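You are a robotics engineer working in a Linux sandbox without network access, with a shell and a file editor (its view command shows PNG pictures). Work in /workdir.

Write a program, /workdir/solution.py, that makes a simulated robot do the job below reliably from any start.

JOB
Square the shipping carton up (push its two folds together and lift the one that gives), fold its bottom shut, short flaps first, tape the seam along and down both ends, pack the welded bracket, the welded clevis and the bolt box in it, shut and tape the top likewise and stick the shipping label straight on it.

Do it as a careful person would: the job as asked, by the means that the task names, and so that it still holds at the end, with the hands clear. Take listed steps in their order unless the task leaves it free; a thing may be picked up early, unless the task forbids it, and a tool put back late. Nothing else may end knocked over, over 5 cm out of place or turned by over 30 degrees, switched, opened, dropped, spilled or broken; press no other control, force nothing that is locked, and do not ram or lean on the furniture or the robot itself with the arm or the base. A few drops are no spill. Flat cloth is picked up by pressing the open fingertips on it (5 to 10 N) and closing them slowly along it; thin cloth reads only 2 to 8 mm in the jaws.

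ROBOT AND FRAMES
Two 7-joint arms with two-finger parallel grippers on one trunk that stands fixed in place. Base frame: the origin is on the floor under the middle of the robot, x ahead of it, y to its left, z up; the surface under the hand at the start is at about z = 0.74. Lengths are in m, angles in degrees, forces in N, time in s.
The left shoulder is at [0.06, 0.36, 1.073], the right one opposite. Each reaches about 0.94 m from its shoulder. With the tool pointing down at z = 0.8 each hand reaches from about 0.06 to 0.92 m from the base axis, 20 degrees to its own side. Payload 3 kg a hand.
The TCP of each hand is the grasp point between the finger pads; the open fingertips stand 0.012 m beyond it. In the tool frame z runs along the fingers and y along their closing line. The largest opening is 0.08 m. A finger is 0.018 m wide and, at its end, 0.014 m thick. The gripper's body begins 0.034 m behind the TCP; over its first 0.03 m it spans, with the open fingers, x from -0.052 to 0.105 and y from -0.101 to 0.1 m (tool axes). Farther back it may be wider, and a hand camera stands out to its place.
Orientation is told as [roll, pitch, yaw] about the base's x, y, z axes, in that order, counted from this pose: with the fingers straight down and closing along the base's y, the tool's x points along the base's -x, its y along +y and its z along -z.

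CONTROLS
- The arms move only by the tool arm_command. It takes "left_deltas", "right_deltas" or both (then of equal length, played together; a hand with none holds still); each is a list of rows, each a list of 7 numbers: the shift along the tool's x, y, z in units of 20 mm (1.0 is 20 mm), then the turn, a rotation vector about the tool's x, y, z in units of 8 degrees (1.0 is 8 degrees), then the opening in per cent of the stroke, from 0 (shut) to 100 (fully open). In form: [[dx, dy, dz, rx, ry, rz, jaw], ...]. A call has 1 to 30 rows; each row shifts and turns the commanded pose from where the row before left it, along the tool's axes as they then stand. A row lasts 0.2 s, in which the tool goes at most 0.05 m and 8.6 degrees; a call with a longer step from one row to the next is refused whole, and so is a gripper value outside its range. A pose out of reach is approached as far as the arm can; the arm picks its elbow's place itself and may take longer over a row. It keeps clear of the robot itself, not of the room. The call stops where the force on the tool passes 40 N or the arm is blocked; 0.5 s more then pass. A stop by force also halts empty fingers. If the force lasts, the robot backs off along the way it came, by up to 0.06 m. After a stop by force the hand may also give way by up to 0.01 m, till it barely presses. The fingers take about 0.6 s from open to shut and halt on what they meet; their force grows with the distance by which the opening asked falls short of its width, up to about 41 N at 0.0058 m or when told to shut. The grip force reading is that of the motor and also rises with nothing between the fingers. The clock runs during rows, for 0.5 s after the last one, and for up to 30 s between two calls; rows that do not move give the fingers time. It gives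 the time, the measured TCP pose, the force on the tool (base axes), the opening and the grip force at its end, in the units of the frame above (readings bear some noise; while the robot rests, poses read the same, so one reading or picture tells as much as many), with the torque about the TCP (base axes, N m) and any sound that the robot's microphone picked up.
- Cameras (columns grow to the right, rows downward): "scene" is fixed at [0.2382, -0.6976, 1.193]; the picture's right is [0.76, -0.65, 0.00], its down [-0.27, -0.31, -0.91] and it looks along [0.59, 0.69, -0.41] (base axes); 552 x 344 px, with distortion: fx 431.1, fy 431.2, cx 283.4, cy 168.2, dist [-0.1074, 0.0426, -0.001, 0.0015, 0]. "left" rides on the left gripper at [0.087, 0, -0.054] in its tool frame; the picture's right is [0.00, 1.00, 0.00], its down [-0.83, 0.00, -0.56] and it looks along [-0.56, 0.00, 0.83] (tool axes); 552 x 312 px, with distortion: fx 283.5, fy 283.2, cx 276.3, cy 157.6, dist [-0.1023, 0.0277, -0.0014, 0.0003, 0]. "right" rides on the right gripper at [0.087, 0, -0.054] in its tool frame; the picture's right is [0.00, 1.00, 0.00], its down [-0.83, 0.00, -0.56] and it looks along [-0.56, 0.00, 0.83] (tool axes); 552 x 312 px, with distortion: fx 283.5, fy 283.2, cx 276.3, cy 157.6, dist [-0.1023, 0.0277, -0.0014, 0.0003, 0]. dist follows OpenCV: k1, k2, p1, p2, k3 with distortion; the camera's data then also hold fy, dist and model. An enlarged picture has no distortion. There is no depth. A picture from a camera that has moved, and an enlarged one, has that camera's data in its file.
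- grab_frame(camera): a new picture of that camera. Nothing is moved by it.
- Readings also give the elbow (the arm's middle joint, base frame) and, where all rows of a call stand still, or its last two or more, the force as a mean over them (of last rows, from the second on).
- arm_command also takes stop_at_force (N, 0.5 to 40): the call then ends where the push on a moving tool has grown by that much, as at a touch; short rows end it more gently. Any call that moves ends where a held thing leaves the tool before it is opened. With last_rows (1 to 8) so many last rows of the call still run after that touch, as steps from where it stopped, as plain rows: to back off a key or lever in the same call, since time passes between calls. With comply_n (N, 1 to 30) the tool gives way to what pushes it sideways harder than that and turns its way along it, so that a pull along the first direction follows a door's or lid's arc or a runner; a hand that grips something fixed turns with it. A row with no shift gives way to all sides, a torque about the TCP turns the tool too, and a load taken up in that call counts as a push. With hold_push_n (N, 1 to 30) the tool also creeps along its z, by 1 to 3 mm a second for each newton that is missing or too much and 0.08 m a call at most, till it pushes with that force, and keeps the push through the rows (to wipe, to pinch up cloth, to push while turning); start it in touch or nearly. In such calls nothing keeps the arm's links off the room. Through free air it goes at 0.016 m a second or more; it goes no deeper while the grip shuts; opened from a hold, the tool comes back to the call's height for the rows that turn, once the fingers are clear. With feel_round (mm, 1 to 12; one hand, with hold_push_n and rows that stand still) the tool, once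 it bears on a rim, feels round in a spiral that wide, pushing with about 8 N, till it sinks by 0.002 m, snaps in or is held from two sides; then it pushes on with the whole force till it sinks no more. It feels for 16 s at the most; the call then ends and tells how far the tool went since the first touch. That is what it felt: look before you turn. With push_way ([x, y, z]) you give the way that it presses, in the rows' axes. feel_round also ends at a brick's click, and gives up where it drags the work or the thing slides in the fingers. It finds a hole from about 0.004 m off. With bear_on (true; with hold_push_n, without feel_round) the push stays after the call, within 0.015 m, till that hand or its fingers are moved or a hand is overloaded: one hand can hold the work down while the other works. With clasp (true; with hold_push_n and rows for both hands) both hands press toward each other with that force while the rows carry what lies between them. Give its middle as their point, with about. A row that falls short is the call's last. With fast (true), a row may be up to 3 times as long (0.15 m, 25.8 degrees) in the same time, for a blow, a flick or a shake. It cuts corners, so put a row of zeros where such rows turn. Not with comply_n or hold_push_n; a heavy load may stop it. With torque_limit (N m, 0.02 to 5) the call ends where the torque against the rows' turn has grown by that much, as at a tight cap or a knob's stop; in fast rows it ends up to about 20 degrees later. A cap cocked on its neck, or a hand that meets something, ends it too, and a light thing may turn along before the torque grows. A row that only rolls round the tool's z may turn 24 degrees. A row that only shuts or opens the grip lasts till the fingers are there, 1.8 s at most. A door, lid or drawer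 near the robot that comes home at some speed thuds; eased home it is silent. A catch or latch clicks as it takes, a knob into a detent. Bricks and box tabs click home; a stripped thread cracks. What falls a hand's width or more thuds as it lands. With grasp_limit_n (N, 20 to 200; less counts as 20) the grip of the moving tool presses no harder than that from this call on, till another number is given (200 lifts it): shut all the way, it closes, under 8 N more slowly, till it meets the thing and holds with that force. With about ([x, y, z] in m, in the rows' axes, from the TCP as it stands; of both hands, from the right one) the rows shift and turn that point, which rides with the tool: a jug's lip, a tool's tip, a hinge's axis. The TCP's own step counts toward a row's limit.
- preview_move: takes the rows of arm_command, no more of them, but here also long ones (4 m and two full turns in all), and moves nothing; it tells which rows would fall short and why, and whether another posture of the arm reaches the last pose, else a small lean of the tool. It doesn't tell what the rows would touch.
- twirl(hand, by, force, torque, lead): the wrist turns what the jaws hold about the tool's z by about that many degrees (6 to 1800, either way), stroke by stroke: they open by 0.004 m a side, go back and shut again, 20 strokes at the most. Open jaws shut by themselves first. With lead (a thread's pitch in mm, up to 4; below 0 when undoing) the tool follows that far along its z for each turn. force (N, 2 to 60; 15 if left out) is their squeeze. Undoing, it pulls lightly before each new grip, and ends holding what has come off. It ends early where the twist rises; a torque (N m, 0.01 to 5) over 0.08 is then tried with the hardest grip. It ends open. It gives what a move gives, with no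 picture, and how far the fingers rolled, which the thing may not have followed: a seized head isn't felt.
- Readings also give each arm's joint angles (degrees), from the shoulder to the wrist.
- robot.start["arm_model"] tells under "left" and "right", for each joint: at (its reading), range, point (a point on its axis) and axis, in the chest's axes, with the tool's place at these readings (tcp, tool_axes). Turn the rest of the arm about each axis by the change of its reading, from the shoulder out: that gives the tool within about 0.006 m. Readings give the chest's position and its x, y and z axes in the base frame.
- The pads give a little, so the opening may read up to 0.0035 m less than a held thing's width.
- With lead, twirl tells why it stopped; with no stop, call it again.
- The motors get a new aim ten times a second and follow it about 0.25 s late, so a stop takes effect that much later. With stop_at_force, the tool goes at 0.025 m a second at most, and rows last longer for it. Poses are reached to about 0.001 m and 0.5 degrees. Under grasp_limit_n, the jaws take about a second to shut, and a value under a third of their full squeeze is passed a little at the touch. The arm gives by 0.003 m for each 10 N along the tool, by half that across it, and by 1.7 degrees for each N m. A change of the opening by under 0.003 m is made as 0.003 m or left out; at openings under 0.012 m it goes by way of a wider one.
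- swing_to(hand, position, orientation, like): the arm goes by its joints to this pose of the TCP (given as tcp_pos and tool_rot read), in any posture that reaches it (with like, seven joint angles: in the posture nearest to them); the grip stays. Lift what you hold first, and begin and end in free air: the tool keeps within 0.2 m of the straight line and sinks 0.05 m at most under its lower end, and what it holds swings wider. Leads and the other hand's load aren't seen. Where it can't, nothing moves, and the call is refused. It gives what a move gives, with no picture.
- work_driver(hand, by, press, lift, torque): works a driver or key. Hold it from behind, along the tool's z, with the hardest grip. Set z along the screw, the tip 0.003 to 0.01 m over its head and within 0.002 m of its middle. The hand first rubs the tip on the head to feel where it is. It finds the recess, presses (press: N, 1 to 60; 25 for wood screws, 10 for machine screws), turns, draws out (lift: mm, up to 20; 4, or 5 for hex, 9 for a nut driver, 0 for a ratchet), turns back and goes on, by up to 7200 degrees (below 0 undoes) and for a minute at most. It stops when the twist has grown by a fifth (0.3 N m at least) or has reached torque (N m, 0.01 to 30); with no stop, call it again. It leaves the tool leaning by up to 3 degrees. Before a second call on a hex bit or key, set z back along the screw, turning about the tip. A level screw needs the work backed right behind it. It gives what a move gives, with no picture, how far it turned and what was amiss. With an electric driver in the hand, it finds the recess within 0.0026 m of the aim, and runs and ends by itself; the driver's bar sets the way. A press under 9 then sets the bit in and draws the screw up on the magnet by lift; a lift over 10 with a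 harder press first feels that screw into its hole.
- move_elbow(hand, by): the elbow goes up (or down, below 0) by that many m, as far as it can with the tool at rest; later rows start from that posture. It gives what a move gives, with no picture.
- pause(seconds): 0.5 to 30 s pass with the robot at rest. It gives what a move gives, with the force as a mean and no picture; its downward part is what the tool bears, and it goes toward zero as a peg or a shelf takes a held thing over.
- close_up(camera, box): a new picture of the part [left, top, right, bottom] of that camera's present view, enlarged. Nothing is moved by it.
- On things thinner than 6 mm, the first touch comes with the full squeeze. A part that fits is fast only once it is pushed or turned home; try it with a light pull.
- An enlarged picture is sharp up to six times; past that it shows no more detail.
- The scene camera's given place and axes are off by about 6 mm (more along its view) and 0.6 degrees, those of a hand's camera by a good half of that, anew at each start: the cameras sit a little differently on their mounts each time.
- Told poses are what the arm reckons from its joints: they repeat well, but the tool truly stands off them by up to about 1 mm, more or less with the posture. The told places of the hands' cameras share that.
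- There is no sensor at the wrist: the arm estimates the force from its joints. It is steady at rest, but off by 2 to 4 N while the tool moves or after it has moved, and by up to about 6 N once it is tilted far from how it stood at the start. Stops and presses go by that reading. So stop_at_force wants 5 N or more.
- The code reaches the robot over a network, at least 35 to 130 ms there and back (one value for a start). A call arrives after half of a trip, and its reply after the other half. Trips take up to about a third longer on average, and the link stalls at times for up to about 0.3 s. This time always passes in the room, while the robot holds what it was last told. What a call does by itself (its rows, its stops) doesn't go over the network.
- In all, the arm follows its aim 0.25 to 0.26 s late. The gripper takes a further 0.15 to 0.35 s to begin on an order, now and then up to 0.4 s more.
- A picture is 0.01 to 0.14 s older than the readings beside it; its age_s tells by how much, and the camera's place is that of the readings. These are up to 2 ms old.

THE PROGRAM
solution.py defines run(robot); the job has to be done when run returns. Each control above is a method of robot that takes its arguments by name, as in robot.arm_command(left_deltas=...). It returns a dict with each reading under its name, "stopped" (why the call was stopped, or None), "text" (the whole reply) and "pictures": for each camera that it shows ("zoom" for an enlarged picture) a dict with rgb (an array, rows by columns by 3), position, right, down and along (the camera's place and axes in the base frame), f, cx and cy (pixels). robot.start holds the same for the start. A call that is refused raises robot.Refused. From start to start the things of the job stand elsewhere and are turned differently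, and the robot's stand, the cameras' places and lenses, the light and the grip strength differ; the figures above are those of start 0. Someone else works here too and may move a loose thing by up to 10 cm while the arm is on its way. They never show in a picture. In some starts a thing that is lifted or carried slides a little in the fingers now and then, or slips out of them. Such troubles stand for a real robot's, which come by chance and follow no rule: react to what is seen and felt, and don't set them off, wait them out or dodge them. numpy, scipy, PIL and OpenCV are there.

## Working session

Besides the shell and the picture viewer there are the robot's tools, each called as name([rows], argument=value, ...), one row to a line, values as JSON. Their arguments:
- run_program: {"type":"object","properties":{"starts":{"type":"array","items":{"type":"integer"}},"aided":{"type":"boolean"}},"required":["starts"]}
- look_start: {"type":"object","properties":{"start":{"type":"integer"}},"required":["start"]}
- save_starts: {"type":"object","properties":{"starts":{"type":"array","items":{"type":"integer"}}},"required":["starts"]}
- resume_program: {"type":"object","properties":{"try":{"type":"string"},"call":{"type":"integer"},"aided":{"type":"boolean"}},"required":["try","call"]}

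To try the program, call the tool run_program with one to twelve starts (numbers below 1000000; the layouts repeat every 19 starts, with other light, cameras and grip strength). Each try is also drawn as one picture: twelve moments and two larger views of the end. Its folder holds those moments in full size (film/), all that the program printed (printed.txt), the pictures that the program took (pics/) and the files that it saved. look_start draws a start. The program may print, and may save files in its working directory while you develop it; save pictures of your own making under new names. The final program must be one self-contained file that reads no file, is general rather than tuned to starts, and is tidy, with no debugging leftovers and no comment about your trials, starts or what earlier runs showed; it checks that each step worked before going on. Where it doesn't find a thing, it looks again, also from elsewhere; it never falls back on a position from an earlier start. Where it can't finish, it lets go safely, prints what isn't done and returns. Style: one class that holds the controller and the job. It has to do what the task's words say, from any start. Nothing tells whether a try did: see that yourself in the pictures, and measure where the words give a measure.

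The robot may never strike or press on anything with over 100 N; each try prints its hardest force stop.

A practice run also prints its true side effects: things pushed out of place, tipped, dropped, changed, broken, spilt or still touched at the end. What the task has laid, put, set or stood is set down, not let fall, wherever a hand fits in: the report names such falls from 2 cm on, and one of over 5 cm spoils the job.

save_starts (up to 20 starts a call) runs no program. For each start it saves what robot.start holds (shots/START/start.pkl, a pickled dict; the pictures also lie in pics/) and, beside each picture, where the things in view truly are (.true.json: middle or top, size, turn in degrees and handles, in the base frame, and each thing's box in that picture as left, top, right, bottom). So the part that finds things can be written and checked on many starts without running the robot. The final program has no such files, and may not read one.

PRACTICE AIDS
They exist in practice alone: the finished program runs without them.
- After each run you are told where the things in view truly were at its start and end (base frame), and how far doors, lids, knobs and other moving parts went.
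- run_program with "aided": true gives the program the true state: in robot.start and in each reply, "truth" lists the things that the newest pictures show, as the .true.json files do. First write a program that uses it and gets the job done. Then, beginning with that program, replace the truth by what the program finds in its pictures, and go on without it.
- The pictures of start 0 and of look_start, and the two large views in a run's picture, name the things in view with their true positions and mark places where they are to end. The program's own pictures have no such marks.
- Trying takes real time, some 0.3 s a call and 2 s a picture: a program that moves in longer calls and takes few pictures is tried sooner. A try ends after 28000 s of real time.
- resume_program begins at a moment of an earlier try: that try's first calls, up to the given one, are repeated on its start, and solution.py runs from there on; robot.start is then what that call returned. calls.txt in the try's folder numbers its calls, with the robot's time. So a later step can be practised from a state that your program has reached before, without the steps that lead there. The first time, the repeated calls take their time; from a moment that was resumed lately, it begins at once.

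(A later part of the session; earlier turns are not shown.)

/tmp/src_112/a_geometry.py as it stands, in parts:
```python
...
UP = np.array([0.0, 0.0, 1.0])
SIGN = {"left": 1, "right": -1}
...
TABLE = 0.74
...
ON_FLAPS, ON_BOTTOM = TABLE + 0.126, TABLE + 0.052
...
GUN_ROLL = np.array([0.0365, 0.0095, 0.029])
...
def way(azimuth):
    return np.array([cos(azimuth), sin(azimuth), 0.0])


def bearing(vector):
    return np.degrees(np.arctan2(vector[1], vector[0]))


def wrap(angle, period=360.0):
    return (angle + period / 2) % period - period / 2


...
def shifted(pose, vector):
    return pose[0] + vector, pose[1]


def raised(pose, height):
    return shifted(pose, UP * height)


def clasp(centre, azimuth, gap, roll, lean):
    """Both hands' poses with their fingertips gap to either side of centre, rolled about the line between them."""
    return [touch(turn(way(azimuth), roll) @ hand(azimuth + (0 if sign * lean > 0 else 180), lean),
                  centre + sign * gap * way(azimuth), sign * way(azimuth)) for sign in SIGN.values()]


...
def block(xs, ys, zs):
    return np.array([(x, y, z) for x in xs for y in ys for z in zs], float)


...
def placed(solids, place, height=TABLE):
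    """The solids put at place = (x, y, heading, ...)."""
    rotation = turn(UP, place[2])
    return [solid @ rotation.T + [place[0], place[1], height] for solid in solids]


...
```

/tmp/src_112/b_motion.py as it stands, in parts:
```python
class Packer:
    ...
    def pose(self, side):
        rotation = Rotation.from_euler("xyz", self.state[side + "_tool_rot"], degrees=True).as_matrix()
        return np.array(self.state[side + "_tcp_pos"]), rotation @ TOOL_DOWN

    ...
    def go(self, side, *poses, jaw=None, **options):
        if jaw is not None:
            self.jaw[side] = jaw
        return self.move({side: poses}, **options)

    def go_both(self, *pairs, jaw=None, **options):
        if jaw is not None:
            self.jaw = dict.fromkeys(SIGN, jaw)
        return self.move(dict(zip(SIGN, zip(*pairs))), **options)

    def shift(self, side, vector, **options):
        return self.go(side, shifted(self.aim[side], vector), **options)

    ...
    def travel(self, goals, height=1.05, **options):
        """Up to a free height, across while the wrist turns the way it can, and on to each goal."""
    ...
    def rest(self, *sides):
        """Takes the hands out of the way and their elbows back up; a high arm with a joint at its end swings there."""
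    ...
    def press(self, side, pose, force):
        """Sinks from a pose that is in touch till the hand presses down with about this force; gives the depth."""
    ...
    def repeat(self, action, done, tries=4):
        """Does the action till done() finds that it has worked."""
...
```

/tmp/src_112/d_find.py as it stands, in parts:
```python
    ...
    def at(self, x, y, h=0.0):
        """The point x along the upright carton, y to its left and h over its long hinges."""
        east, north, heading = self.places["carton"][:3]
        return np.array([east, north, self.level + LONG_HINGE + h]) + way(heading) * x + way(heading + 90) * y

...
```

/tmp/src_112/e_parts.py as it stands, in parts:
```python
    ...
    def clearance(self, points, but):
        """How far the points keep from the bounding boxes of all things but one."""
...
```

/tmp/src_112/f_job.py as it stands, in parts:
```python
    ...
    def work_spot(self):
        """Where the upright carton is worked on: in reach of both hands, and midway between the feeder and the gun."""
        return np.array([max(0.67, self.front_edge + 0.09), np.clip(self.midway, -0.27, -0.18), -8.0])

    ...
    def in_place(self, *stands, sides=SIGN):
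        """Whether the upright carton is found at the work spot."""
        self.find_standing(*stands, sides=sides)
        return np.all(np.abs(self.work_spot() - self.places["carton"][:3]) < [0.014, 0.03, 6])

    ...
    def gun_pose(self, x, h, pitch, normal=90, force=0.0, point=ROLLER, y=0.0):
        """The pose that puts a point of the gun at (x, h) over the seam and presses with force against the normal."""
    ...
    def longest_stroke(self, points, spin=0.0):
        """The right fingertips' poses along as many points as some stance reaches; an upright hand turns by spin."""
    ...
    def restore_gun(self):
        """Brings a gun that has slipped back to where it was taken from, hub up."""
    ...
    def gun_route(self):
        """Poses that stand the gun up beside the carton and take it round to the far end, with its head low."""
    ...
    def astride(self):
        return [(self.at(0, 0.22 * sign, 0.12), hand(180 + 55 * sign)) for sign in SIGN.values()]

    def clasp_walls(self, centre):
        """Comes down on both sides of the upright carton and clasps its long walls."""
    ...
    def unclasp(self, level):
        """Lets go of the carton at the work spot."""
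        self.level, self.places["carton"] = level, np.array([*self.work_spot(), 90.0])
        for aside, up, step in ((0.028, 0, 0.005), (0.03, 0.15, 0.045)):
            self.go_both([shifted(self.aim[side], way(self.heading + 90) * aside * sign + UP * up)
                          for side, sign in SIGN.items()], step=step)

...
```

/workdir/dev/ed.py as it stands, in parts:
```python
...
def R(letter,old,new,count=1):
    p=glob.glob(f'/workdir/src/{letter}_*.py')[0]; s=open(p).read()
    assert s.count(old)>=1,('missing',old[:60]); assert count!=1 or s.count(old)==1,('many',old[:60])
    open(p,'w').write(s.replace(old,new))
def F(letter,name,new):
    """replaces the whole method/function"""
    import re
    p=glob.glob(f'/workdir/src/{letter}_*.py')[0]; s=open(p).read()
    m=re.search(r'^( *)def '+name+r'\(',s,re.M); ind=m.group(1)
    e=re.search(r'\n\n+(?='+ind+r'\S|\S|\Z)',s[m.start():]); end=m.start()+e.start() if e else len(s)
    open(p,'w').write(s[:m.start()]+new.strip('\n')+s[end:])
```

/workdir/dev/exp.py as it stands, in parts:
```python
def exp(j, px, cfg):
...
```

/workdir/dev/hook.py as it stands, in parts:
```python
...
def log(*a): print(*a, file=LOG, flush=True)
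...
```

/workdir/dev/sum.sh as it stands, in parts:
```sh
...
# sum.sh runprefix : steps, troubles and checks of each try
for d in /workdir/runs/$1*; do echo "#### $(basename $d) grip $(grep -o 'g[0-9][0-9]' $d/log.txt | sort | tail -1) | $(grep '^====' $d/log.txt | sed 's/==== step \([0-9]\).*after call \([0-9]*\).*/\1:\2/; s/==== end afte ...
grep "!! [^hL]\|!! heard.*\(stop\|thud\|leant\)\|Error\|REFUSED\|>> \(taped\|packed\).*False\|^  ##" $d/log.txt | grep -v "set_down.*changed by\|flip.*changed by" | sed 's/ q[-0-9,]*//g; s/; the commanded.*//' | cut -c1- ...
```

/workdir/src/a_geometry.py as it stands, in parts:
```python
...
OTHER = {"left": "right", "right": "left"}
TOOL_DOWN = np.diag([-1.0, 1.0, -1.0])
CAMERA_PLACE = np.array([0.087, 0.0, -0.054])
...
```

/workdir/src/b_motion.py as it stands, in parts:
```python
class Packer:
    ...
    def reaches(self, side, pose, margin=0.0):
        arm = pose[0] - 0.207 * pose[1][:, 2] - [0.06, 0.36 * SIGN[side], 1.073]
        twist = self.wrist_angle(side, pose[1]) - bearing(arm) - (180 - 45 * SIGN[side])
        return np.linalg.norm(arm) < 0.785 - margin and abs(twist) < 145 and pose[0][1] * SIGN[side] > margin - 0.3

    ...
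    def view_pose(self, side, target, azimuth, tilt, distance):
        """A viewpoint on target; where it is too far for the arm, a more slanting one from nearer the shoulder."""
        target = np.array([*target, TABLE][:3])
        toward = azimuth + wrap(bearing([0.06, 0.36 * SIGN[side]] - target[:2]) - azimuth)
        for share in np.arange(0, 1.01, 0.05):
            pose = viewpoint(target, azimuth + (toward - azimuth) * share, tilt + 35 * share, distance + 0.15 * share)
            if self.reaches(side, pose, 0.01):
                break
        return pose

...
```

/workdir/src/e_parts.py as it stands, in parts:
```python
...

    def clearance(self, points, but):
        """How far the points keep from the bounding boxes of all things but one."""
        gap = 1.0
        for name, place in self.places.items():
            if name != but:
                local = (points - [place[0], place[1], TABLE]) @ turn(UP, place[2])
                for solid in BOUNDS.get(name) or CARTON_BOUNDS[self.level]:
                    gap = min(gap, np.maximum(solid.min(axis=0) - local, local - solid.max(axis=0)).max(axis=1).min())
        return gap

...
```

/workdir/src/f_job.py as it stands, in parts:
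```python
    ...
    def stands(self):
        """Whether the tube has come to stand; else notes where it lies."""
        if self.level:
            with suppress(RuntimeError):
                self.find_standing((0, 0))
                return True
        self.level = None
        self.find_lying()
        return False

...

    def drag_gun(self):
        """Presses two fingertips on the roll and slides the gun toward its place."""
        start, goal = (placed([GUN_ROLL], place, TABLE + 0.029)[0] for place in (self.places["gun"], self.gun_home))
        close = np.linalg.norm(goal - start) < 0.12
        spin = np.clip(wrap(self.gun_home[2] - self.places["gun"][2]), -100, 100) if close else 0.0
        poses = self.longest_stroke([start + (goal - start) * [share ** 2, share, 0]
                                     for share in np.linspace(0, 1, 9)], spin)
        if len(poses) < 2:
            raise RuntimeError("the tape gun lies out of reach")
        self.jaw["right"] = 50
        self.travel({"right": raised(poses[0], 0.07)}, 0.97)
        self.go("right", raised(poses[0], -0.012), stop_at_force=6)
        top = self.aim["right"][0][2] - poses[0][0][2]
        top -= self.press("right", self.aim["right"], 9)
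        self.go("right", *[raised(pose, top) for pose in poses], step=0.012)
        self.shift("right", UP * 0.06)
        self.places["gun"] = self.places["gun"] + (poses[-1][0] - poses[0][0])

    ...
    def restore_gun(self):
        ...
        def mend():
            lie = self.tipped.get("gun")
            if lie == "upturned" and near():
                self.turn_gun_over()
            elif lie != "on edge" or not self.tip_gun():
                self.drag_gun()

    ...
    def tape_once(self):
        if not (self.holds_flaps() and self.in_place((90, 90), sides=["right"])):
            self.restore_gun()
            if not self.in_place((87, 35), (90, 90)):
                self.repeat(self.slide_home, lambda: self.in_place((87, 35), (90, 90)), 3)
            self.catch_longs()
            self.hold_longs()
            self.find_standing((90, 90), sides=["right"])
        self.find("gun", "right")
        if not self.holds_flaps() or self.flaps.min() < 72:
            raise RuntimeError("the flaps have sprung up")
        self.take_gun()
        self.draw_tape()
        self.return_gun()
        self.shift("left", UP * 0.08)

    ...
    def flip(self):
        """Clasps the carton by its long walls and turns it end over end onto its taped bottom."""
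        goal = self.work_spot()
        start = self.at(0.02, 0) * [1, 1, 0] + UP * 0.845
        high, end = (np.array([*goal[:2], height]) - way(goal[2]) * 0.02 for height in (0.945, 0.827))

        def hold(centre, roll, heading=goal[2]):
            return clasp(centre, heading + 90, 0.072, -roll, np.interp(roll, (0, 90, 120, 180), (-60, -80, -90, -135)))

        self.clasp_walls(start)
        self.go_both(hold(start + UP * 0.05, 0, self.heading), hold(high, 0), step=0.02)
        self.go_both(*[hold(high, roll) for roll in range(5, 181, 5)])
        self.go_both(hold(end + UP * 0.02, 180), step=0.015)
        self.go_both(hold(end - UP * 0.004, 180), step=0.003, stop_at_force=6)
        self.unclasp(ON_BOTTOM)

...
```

```bash
cd /workdir; cat dev/exp.py dev/build.sh dev/cfg.sh; for d in runs/11[12]_start*; do echo -n "$d "; grep -m1 "==== step 3" $d/log.txt | sed 's/.*after call//' | cut -c1-150; done
```

```text
def exp(j, px, cfg):
    def watch(name):
        f = getattr(j, name)
        def wrapped(*a, **k):
            r = f(*a, **k)
            show = lambda v: None if v is None else np.round(v, 4)
            if name in ('find_lying', 'find_standing'):
                log('  >>', name, a, show(j.places['carton']), show(r) if name == 'find_standing' else '', 'match %.2f' % j.last_match)
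                t = px.truth.get('shipping carton')
                if t: log('     truth', t['centre'], t['yaw'], t.get('tilt'), {k[16:].replace(' flap', ''): v['now'] for k, v in px.truth.items() if 'now' in v and 'carton' in k})
            elif name == 'search': j.last_match = r[1]
            elif name in ('taped', 'packed'): log('  >>', name, a, r)
            elif name == 'spot':
                t = px.truth.get(NAMES[a[1]]); log('  >> spot', a[1], show(r), 'match %.2f' % j.last_match, 'truth', t and (t['centre'], t['yaw'], t.get('tilt')))
            return r
        setattr(j, name, wrapped)
    for name in ('find_lying', 'find_standing', 'search', 'spot', 'taped', 'packed'): watch(name)
    lg = j.let_go
    def let_go(): log('  !! LET GO', traceback.format_exc()[-400:]); lg()
    j.let_go = let_go
    def T(tag, *names, cam='scene', pic=False, at=None, size=.3):
        r = px.r.grab_frame(camera=cam); px.n += 1; tr = {t['name']: t for t in r.get('truth', [])}; t = tr.get('shipping carton')
        log('  T', tag, t and (t['centre'], t['yaw'], t.get('tilt')), {k[16:].replace(' flap', ''): v['now'] for k, v in tr.items() if 'now' in v and any(n in k for n in names)}, [(k, v['centre'], v.get('yaw'), v.get('tilt')) for k, v in tr.items() if 'now' not in v and 'centre' in v and any(n in k for n in names)], 'L', j.state['left_force'], 'R', j.state['right_force'])
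        p = r['pictures'][cam]
        if at is not None:
            v = np.column_stack([p['right'], p['down'], p['along']]).T @ (at - p['position']); x = v[:2] / v[2]; x = x * (1 - .1 * x @ x); u, w = p['f'] * x[0] + p['cx'], p['f'] * x[1] + p['cy']; hw = p['f'] * size / v[2] / 2; H = p['rgb'].shape[0]; hh = hw * H / 552
            p = px.r.close_up(camera=cam, box=[int(max(0, u - hw)), int(max(0, w - hh)), int(min(552, u + hw)), int(min(H, w + hh))])['pictures']['zoom']; px.n += 1
        if pic or at is not None: cv2.imwrite(f'v_{tag}.png', p['rgb'][..., ::-1])
    j.T = T
    if cfg.get('code'):
        j.aim = {s: j.pose(s) if np.linalg.norm(j.pose(s)[0] - j.aim[s][0]) > .012 else j.aim[s] for s in SIGN}
        exec(open(cfg['code']).read(), {**globals(), 'j': j, 'self': j, 'px': px, 'T': T}); return
    steps = j.steps()
    for i in range(cfg.get('first', 0), cfg.get('last', 99) + 1):
        if i >= len(steps): break
        pickle.dump({'n': px.n, 'vars': {k: v for k, v in j.__dict__.items() if k not in ('robot', 'state') and not callable(v)}}, open(f'state{i}.pkl', 'wb'))
        log(f'==== step {i} {steps[i][0]} after call {px.n}', {k: np.round(v, 3).tolist() for k, v in j.places.items()}, j.front_edge, j.left_edge)
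        steps[i][1]()
    pickle.dump({'n': px.n, 'vars': {k: v for k, v in j.__dict__.items() if k not in ('robot', 'state') and not callable(v)}}, open(f'state{i+1}.pkl', 'wb'))
    log('==== end after call', px.n)
    j.rest('left', 'right')
#!/bin/bash
# build.sh [final] ; dev builds read the experiment (def exp) from dev/exp.py
cd /workdir; cat src/[a-z]_*.py > solution.py
[ "$1" = final ] || cat dev/hook.py dev/exp.py >> solution.py
python3 -m py_compile solution.py
#!/bin/bash
# cfg.sh first last [rundir] : writes cfg, builds, prints the call to resume from
cd /workdir
if [ -n "$3" ]; then d=$(ls -d runs/$3* | head -1); echo "{\"first\":$1,\"last\":$2,\"state\":\"/workdir/$d/state$1.pkl\"}" > out/cfg.json; python3 -c "import pickle;print('$d call',pickle.load(open('$d/state$1.pkl','rb'))['n'])"; else echo "{\"first\":$1,\"last\":$2}" > out/cfg.json; fi
dev/build.sh
runs/111_start300  120 {'carton': [0.671, -0.271, -7.797, 86.474], 'gun': [0.76, -0.649, 31.125], 'feeder': [0.795, 0.021, 14.569], 'bracket': [0.578, 0.197, 19.751], '
runs/111_start301  114 {'carton': [0.668, -0.272, -8.126, 87.135], 'gun': [0.744, -0.607, 10.216], 'feeder': [0.821, -0.011, 0.141], 'bracket': [0.731, 0.076, -3.915], 
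runs/111_start302  113 {'carton': [0.668, -0.271, -8.068, 87.329], 'gun': [0.738, -0.642, 26.087], 'feeder': [0.87, -0.041, 2.761], 'bracket': [0.827, 0.159, 145.454], 
runs/111_start303 runs/111_start304  137 {'carton': [0.669, -0.181, -7.961, 86.868], 'gun': [0.745, -0.455, 10.642], 'feeder': [0.82, 0.141, 0.03], 'bracket': [0.569, 0.456, 19.247], 'cl
runs/111_start305  109 {'carton': [0.669, -0.191, -8.34, 86.885], 'gun': [0.816, -0.503, -16.726], 'feeder': [0.896, 0.136, 9.397], 'bracket': [0.85, 0.288, 148.172], '
runs/111_start306  161 {'carton': [0.672, -0.271, -8.075, 86.794], 'gun': [0.742, -0.655, 10.149], 'feeder': [0.823, -0.059, 0.606], 'bracket': [0.57, 0.256, 19.469], '
runs/111_start307  126 {'carton': [0.673, -0.253, -7.947, 86.702], 'gun': [0.744, -0.555, 10.311], 'feeder': [0.82, 0.04, 0.305], 'bracket': [0.73, 0.352, 20.135], 'cle
runs/111_start308  107 {'carton': [0.671, -0.26, -8.23, 86.958], 'gun': [0.737, -0.568, 30.571], 'feeder': [0.743, 0.062, -27.597], 'bracket': [0.654, 0.191, 92.256], '
runs/111_start309  152 {'carton': [0.671, -0.271, -8.347, 87.067], 'gun': [0.749, -0.703, 32.921], 'feeder': [0.855, -0.087, -16.69], 'bracket': [0.579, 0.132, 19.776],
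runs/111_start310  106 {'carton': [0.669, -0.27, -7.705, 86.353], 'gun': [0.74, -0.569, 30.057], 'feeder': [0.834, -0.02, -19.002], 'bracket': [0.674, 0.166, 60.131], '
runs/111_start311  112 {'carton': [0.67, -0.252, -8.413, 87.256], 'gun': [0.757, -0.523, 14.921], 'feeder': [0.764, 0.01, 0.376], 'bracket': [0.69, 0.17, 160.869], 'cle
runs/112_start312  121 {'carton': [0.67, -0.19, -8.061, 86.729], 'gun': [0.733, -0.49, 1.068], 'feeder': [0.804, 0.146, -33.199], 'bracket': [0.774, 0.329, 52.312], 'cl
runs/112_start313  114 {'carton': [0.67, -0.27, -8.47, 87.398], 'gun': [0.744, -0.605, 10.296], 'feeder': [0.821, -0.011, -0.207], 'bracket': [0.576, 0.302, 20.185], 'c
runs/112_start314  121 {'carton': [0.668, -0.254, -8.343, 86.941], 'gun': [0.743, -0.555, 10.243], 'feeder': [0.821, 0.04, 0.782], 'bracket': [0.573, 0.352, 20.023], 'c
runs/112_start315  113 {'carton': [0.67, -0.264, -8.33, 86.584], 'gun': [0.748, -0.575, 12.682], 'feeder': [0.852, 0.046, -2.593], 'bracket': [0.574, 0.205, 19.625], 'c
runs/112_start316  128 {'carton': [0.673, -0.27, -8.097, 86.772], 'gun': [0.795, -0.605, 10.212], 'feeder': [0.873, -0.01, -0.008], 'bracket': [0.628, 0.105, 19.492], '
runs/112_start317  122 {'carton': [0.673, -0.239, -8.551, 86.883], 'gun': [0.753, -0.529, 6.76], 'feeder': [0.781, 0.054, 29.448], 'bracket': [0.678, 0.348, 19.726], 'c
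runs/112_start318  112 {'carton': [0.67, -0.255, -8.355, 86.668], 'gun': [0.743, -0.556, 10.339], 'feeder': [0.821, 0.04, -0.339], 'bracket': [0.721, 0.242, 87.39], 'cl
runs/112_start322  125 {'carton': [0.672, -0.271, -8.389, 87.087], 'gun': [0.743, -0.655, 10.175], 'feeder': [0.822, -0.06, -0.101], 'bracket': [0.704, 0.248, 19.877], 
runs/112_start323  133 {'carton': [0.671, -0.181, -8.179, 87.067], 'gun': [0.745, -0.455, 10.606], 'feeder': [0.82, 0.14, 0.369], 'bracket': [0.573, 0.457, 19.176], 'cl
runs/112_start324  107 {'carton': [0.669, -0.192, -7.928, 86.939], 'gun': [0.817, -0.502, -16.601], 'feeder': [0.895, 0.136, 10.962], 'bracket': [0.846, 0.286, 149.75],
runs/112_start325  161 {'carton': [0.671, -0.271, -7.998, 86.75], 'gun': [0.744, -0.656, 10.102], 'feeder': [0.821, -0.06, 0.232], 'bracket': [0.599, 0.091, 19.872], 'c
runs/112_start328  123 {'carton': [0.671, -0.27, -7.902, 86.763], 'gun': [0.751, -0.702, 33.129], 'feeder': [0.854, -0.085, -16.445], 'bracket': [0.573, 0.131, 20.014],
```

```bash
cd /workdir/dev; cat ed.py; python3 - <<'EOF'
from ed import *
F('f','drag_gun','''    def make_way(self, point):
        """Slides the carton to the left if the right forearm would meet it in reaching for a point behind it."""
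        x, y, heading = self.places["carton"][:3]
        shoulder = SHOULDER["right"]
        aside = shoulder[1] + (point[1] - shoulder[1]) * (x + 0.11 - shoulder[0]) / (point[0] - shoulder[0]) + 0.17
        if point[0] < x + 0.11 or aside < y + 0.02:
            return
        outline = block(np.linspace(-0.116, 0.116, 9), np.linspace(-0.08, 0.08, 7), [0.02])
        for ahead in np.arange(x, self.front_edge + 0.05, -0.01):
            swept = np.vstack([placed([outline], (ahead, left, heading))[0] for left in np.linspace(y, aside, 8)[2:]])
            if self.clearance(swept, "carton", "gun") > 0.01:
                self.slide_carton((ahead, aside, heading))
                return
        raise RuntimeError("the tape gun lies behind the carton, out of reach")

    def drag_gun(self):
        """Presses two fingertips on the roll and slides the gun toward its place; it is turned in easy reach."""
        start, goal = (placed([GUN_ROLL], place, TABLE + 0.029)[0] for place in (self.places["gun"], self.gun_home))
        spin = np.clip(wrap(self.gun_home[2] - self.places["gun"][2]), -100, 100)
        if abs(spin) > 12:
            outward = (goal - SHOULDER["right"]) * [1, 1, 0]
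            goal = goal - outward * max(0.0, 1 - 0.76 / np.linalg.norm(outward))
        path = [start + (goal - start) * [share ** 2, share, 0] for share in np.linspace(0, 1, 9)]
        poses = self.longest_stroke(path, spin * (np.linalg.norm(goal - start) < 0.12))
        if len(poses) < 2:
            raise RuntimeError("the tape gun lies out of reach")
        self.jaw["right"] = 50
        self.travel({"right": raised(poses[0], 0.07)}, 0.97)
        self.go("right", raised(poses[0], -0.012), stop_at_force=6)
        top = self.aim["right"][0][2] - poses[0][0][2]
        top -= self.press("right", self.aim["right"], 9)
        self.go("right", *[raised(pose, top) for pose in poses], step=0.012)
        self.shift("right", UP * 0.06)
        self.places["gun"] = self.places["gun"] + (poses[-1][0] - poses[0][0])
''')
R('f','''            lie = self.tipped.get("gun")
''','''            lie = self.tipped.get("gun")
            self.make_way(placed([GUN_ROLL], self.places["gun"])[0])
''')
F('f','unclasp','''    def unclasp(self, place, level):
        """Lets go of the carton at that place."""
        self.level, self.places["carton"] = level, np.array([*place, 90.0])
        for aside, up, step in ((0.028, 0, 0.005), (0.03, 0.15, 0.045)):
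            self.go_both([shifted(self.aim[side], way(self.heading + 90) * aside * sign + UP * up)
                          for side, sign in SIGN.items()], step=step)
''')
F('f','slide_home','''    def slide_carton(self, goal):
        """Clasps the upright carton and slides it to (x, y, heading), by the way that keeps nearer the robot."""
        near, far = sorted((self.places["carton"][:2], goal[:2]), key=lambda place: place[0])
        self.clasp_walls(self.at(0, 0, -0.02))
        self.go_both(*[clasp(np.array([x, y, self.at(0, 0, -0.018)[2]]), goal[2] + 90, 0.072, 0, -60)
                       for x, y in ((near[0], far[1]), goal[:2])], step=0.008)
        self.unclasp(goal, self.level)
        self.go_both(self.astride())
        self.rest("left")

    def centre_carton(self):
        def centred():
            return self.in_place((87, 35), (90, 90))

        if not centred():
            self.repeat(lambda: self.slide_carton(self.work_spot()), centred, 3)
''')
R('f','self.unclasp(ON_BOTTOM)','self.unclasp(goal, ON_BOTTOM)')
R('f','''            if not self.in_place((87, 35), (90, 90)):
                self.repeat(self.slide_home, lambda: self.in_place((87, 35), (90, 90)), 3)
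''','''            self.centre_carton()
''')
R('f','''        with suppress(RuntimeError):
            self.restore_gun()
''','''        if self.gun_home is not None:
            with suppress(RuntimeError):
                self.restore_gun()
            self.centre_carton()
''')
R('e','''    def clearance(self, points, but):
        """How far the points keep from the bounding boxes of all things but one."""''','''    def clearance(self, points, *but):
        """How far the points keep from the bounding boxes of all things but the named ones."""''')
R('e','if name != but:','if name not in but:')
R('a','''TOOL_DOWN =''','''SHOULDER = {side: np.array([0.06, 0.36 * sign, 1.073]) for side, sign in SIGN.items()}
TOOL_DOWN =''')
R('b','''- [0.06, 0.36 * SIGN[side], 1.073]''','''- SHOULDER[side]''')
R('b','''bearing([0.06, 0.36 * SIGN[side]] - target[:2])''','''bearing(SHOULDER[side] - target)''')
EOF
cd ..; grep -n "def spot" -B1 -A48 src/c_vision.py | sed -n 1,110p; cat dev/hook.py | head -90
```

```text
"""from ed import R ; R(file_letter, old, new)"""
import glob
def R(letter,old,new,count=1):
    p=glob.glob(f'/workdir/src/{letter}_*.py')[0]; s=open(p).read()
    assert s.count(old)>=1,('missing',old[:60]); assert count!=1 or s.count(old)==1,('many',old[:60])
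    open(p,'w').write(s.replace(old,new))
def F(letter,name,new):
    """replaces the whole method/function"""
    import re
    p=glob.glob(f'/workdir/src/{letter}_*.py')[0]; s=open(p).read()
    m=re.search(r'^( *)def '+name+r'\(',s,re.M); ind=m.group(1)
    e=re.search(r'\n\n+(?='+ind+r'\S|\S|\Z)',s[m.start():]); end=m.start()+e.start() if e else len(s)
    open(p,'w').write(s[:m.start()]+new.strip('\n')+s[end:])
164-
165:    def spots(self, views, name, height, farthest=1.0):
166-        """Where the colour's larger blobs lie on the work top."""
167-        found = []
168-        for view in views:
169-            for outline in self.blobs(self.colour(view, name) * view["open"])[:6]:
170-                moments = cv2.moments(outline)
171-                point = self.ground(view, (moments["m10"] / moments["m00"], moments["m01"] / moments["m00"]), height)
172-                if 0.45 < point[0] < farthest and -0.9 < point[1] < self.left_edge + 0.02:
173-                    found.append(point)
174-        return found
175-
176:    def spot(self, views, name):
177-        """The place (x, y, heading) of a part, the gun or the feeder in these views, or None."""
178-        middle = {"gun": (0.035, 0.009, 0.056), "feeder": (0.03, 0, 0.05)}.get(name, (0, 0, 0.018))
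179-        headings = {"gun": range(-180, 180, 10), "feeder": range(-40, 41, 20)}.get(name, range(0, 180, 15))
180-        guesses = [(*(point - turn(UP, heading) @ middle)[:2], heading)
181-                   for point in self.spots(views, name, TABLE + middle[2]) for heading in headings]
182-        place, match = self.search(views, name, lambda p: placed(SHAPES[name], p), guesses, (0.03, 0.03, 20))
183-        self.tipped.pop(name, None)
184-        if name in PARTS and name in self.places and match < 0.68:
185-            return self.spot_tipped(views, name)
186-        if name == "gun" and self.gun_home is not None:
187-            if match < 0.6 or self.cover(views, name, placed(SHAPES[name][1:], place)) < 0:
188-                return self.spot_fallen_gun(views)
189-        return place if match > 0.5 else None
190-
191:    def spot_tipped(self, views, name):
192-        """The middle and the long way of a part that shows whole near its last place but doesn't stand upright."""
193-        for view in views:
194-            for outline in self.blobs(self.colour(view, name) * view["open"])[:3]:
195-                points = np.float32([self.ground(view, pixel, TABLE + 0.02)[:2] for pixel in outline[:, 0]])
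196-                middle, size, heading = cv2.minAreaRect(points)
197-                if 0.04 < max(size) < 0.13 and min(size) > 0.02 and np.hypot(*(middle - self.places[name][:2])) < 0.25:
198-                    self.tipped[name] = "fallen over"
199-                    return np.array([*middle, heading + 90 * (size[0] < size[1])])
200-        return None
201-
202:    def spot_fallen_gun(self, views):
203-        """The place of a gun that lies upturned or stands on edge, told as if it lay hub up with its roll there."""
204-        def model(values):
205-            x, y, heading, pitch, roll = values
206-            solids = [SHAPES["gun"][0], disc(*GUN_ROLL[:2], 0.051, (0.006, 0.054))]
207-            if roll > 135:  # The side plate hides these ends.
208-                solids = [np.clip(solid, [-1, least_v, -1], [most_u, 1, 1])
209-                          for solid, least_v, most_u in zip(solids, (-1, 0.016), (-0.045, 1))]
210-            rotation = turn(UP, heading) @ turn(way(-90), pitch) @ turn(way(0), roll)
211-            return placed([(solid - GUN_ROLL) @ rotation.T for solid in solids], (x, y, 0),
212-                          TABLE + 0.027 * (1 + abs(sin(roll))))
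213-
214-        def guesses(lie):
215-            handles = {heading: model((0, 0, heading, *lie))[0].mean(axis=0) for heading in range(-180, 180, 10)}
216-            return [(*(point - handle)[:2], heading, *lie)
217-                    for point in self.spots(views, "gun", handles[0][2], 1.15) if point[1] < 0
218-                    for heading, handle in handles.items()]
219-
220-        for view in views:
221-            view["gun or tape"] = np.maximum(self.colour(view, "gun"), self.colour(view, "tape"))
222-        fits = [self.search(views, "gun or tape", model, guesses(lie), (0.03, 0.03, 20, 3, 0.01))
223-                for lie in ((0, 180), (7, 90), (21, -90), (-5, -90), (-50, -90))]
224-        fits = [(values, match) for values, match in fits if match > 0.3
225-                and min(self.cover(views, name, [solid])
226-                        for name, solid in zip(("gun", "gun or tape"), model(values))) > 50]
227-        if not fits:
228-            return None
229-        values = max(fits, key=lambda found: found[1] * self.cover(views, "gun or tape", model(found[0])))[0]
230-        self.tipped["gun"] = "upturned" if values[4] > 135 else "on edge"
231-        return np.array([*(values[:2] - (turn(UP, values[2]) @ GUN_ROLL)[:2]), values[2]])
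232-
233:    def spot_flat(self, views):
234-        """The place of the flat carton in these views, or None."""
235-        guesses = [(point[0], point[1] + shift, heading, 2.0) for point in self.spots(views, "card", TABLE + 0.01)
236-                   for heading in range(-135, -44, 10) for shift in (-0.04, 0, 0.04)]
237-        place, match = self.search(views, "card", lying_carton, guesses, (0.05, 0.05, 15, 0.05))
238-        return place if match > 0.55 else None
239-
240-    def table_edge(self, views, inward, offsets, stretch):
241-        """The offset of the innermost straight line, beside the given stretch, where a bright top begins."""
242-        lines = offsets[:, None, None] * inward + stretch[:, None] * np.abs(np.cross(UP, inward)) + UP * TABLE
243-        steps = np.hstack([np.log(self.sample(view, view["light"], lines + inward * 0.007)
244-                                  / self.sample(view, view["light"], lines - inward * 0.007)) for view in views])
245-        rise = np.clip(np.nan_to_num(steps), -0.25, 0.25).sum(axis=1) / (np.isfinite(steps).sum(axis=1) + 10)
246-        rise = np.convolve(rise, np.hanning(9), "same")
247-        return offsets[(rise > 0.7 * rise.max()) & (rise >= np.roll(rise, 1))][-1]
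248-


# ======== development hook (not part of the final program)
import pickle, sys, json, os, traceback, time
np.set_printoptions(precision=4, suppress=True, linewidth=200)
LOG = open('log.txt', 'w')
def log(*a): print(*a, file=LOG, flush=True)
def f1(v, n=1, k=1): return ','.join(f'{x*k:.{n}f}' for x in v)
class Proxy:
    def __init__(s, robot, n=0):
        s.r = robot; s.start = robot.start; s.Refused = robot.Refused; s.n = n; s.truth = {}; s.shots = []; s.job = None
    def __getattr__(s, name):
        def call(**k):
            st = [f.name for f in traceback.extract_stack()[:-1] if f.name not in ('_run_module_as_main', '_run_code', 'run', 'move', 'go', 'go_both', 'shift', '<module>', '<listcomp>', '<dictcomp>', '<lambda>', 'wrapped', 'attempt', 'exp')]
            try: r = getattr(s.r, name)(**k)
            except s.Refused as e: log('REFUSED', name, e); raise
            s.n += 1
            if name == 'grab_frame':
                s.truth = {t['name']: t for t in r.get('truth', [])}
                s.shots.append((s.n, k['camera'], {a: b for a, b in s.job.state.items() if a not in ('pictures', 'text', 'arm_model', 'truth')}, r['pictures'][k['camera']], s.truth, st[-3:]))
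                log(f"#{s.n} pic{len(s.shots)-1} {k['camera']}")
            else:
                notes = [l[:170] for l in r['text'].split('\n') if not l.startswith(('left_', 'right_', 'time_s', 'chest', 'left joints', 'right joints', 'stops so far')) and l.strip()]
                out = f"#{s.n} {r['time_s']:.0f} {'/'.join(st[-2:])}"
                for h in SIGN:
                    if h + '_deltas' in k or k.get('hand') == h:
                        out += f" {h[0].upper()} {f1(r[h+'_tcp_pos'],0,1e3)} F{f1(r[h+'_force'],0)} w{r[h+'_width']*1e3:.1f}{'g%.0f' % r[h+'_gripper_force'] if r[h+'_gripper_force'] > 5 else ''} q{f1(r[h+'_joint angles'],0)}"
                log(out, *(['!!', *notes] if notes else []))
            return r
        return call
    def save(s):
        sh = [(n, c, st, {**p, 'rgb': cv2.imencode('.png', p['rgb'])[1]}, t, w) for n, c, st, p, t, w in s.shots]
        pickle.dump({'shots': sh, 'grey': s.job.grey, 'mount': s.job.mount}, open('shots.pkl', 'wb'))
NAMES = {'bracket': 'welded bracket', 'clevis': 'welded clevis', 'bolt box': 'bolt box', 'feeder': 'label feeder', 'gun': 'red tape gun', 'label': 'shipping label'}
def run(robot):
    cfg = json.load(open('/workdir/out/cfg.json'))
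    saved = pickle.load(open(cfg['state'], 'rb')) if cfg.get('state') else None
    px = Proxy(robot, saved['n'] if saved else 0); job = Packer(px); px.job = job
    if saved: job.__dict__.update(saved["vars"]); job.tipped = job.tipped or {}
    try: exp(job, px, cfg)
    except Exception: log(traceback.format_exc()); print(traceback.format_exc().strip().split("\n")[-1][:100])
    finally: px.save()
```

```bash
cd /workdir; python3 - <<'EOF'
s=open('dev/exp.py').read()
s=s.replace("""    if cfg.get('code'):""","""    if cfg.get('drop'):
        real = j.draw_tape
        def dropping():
            j.draw_tape = real
            rng = np.random.default_rng(int(abs(px.start['left_tcp_pos'][1] + px.start['right_tcp_pos'][2]) * 1e5) + cfg['drop'])
            route = j.gun_route() + [j.gun_pose(0.14, -0.046, 5)]
            k = rng.uniform(6.5, 9.9); i = int(k); t = k - i
            mid = (route[i][0] * (1 - t) + route[i + 1][0] * t, route[i][1])
            log('  DROP at', round(k, 2))
            j.go('right', *route[:i + 1], mid)
            j.go('right', mid, mid, jaw=100)
            j.places['gun'], j.carried = np.array([*j.pose('right')[0][:2], j.places['gun'][2]]), None
            j.go('right', mid, mid, mid, mid)
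            raise RuntimeError('dropped on purpose')
        j.draw_tape = dropping
    if cfg.get('code'):""")
open('dev/exp.py','w').write(s)
EOF
echo '{"first":0,"last":3,"drop":1}' > out/cfg.json; dev/build.sh
```

```text
(no output)
```

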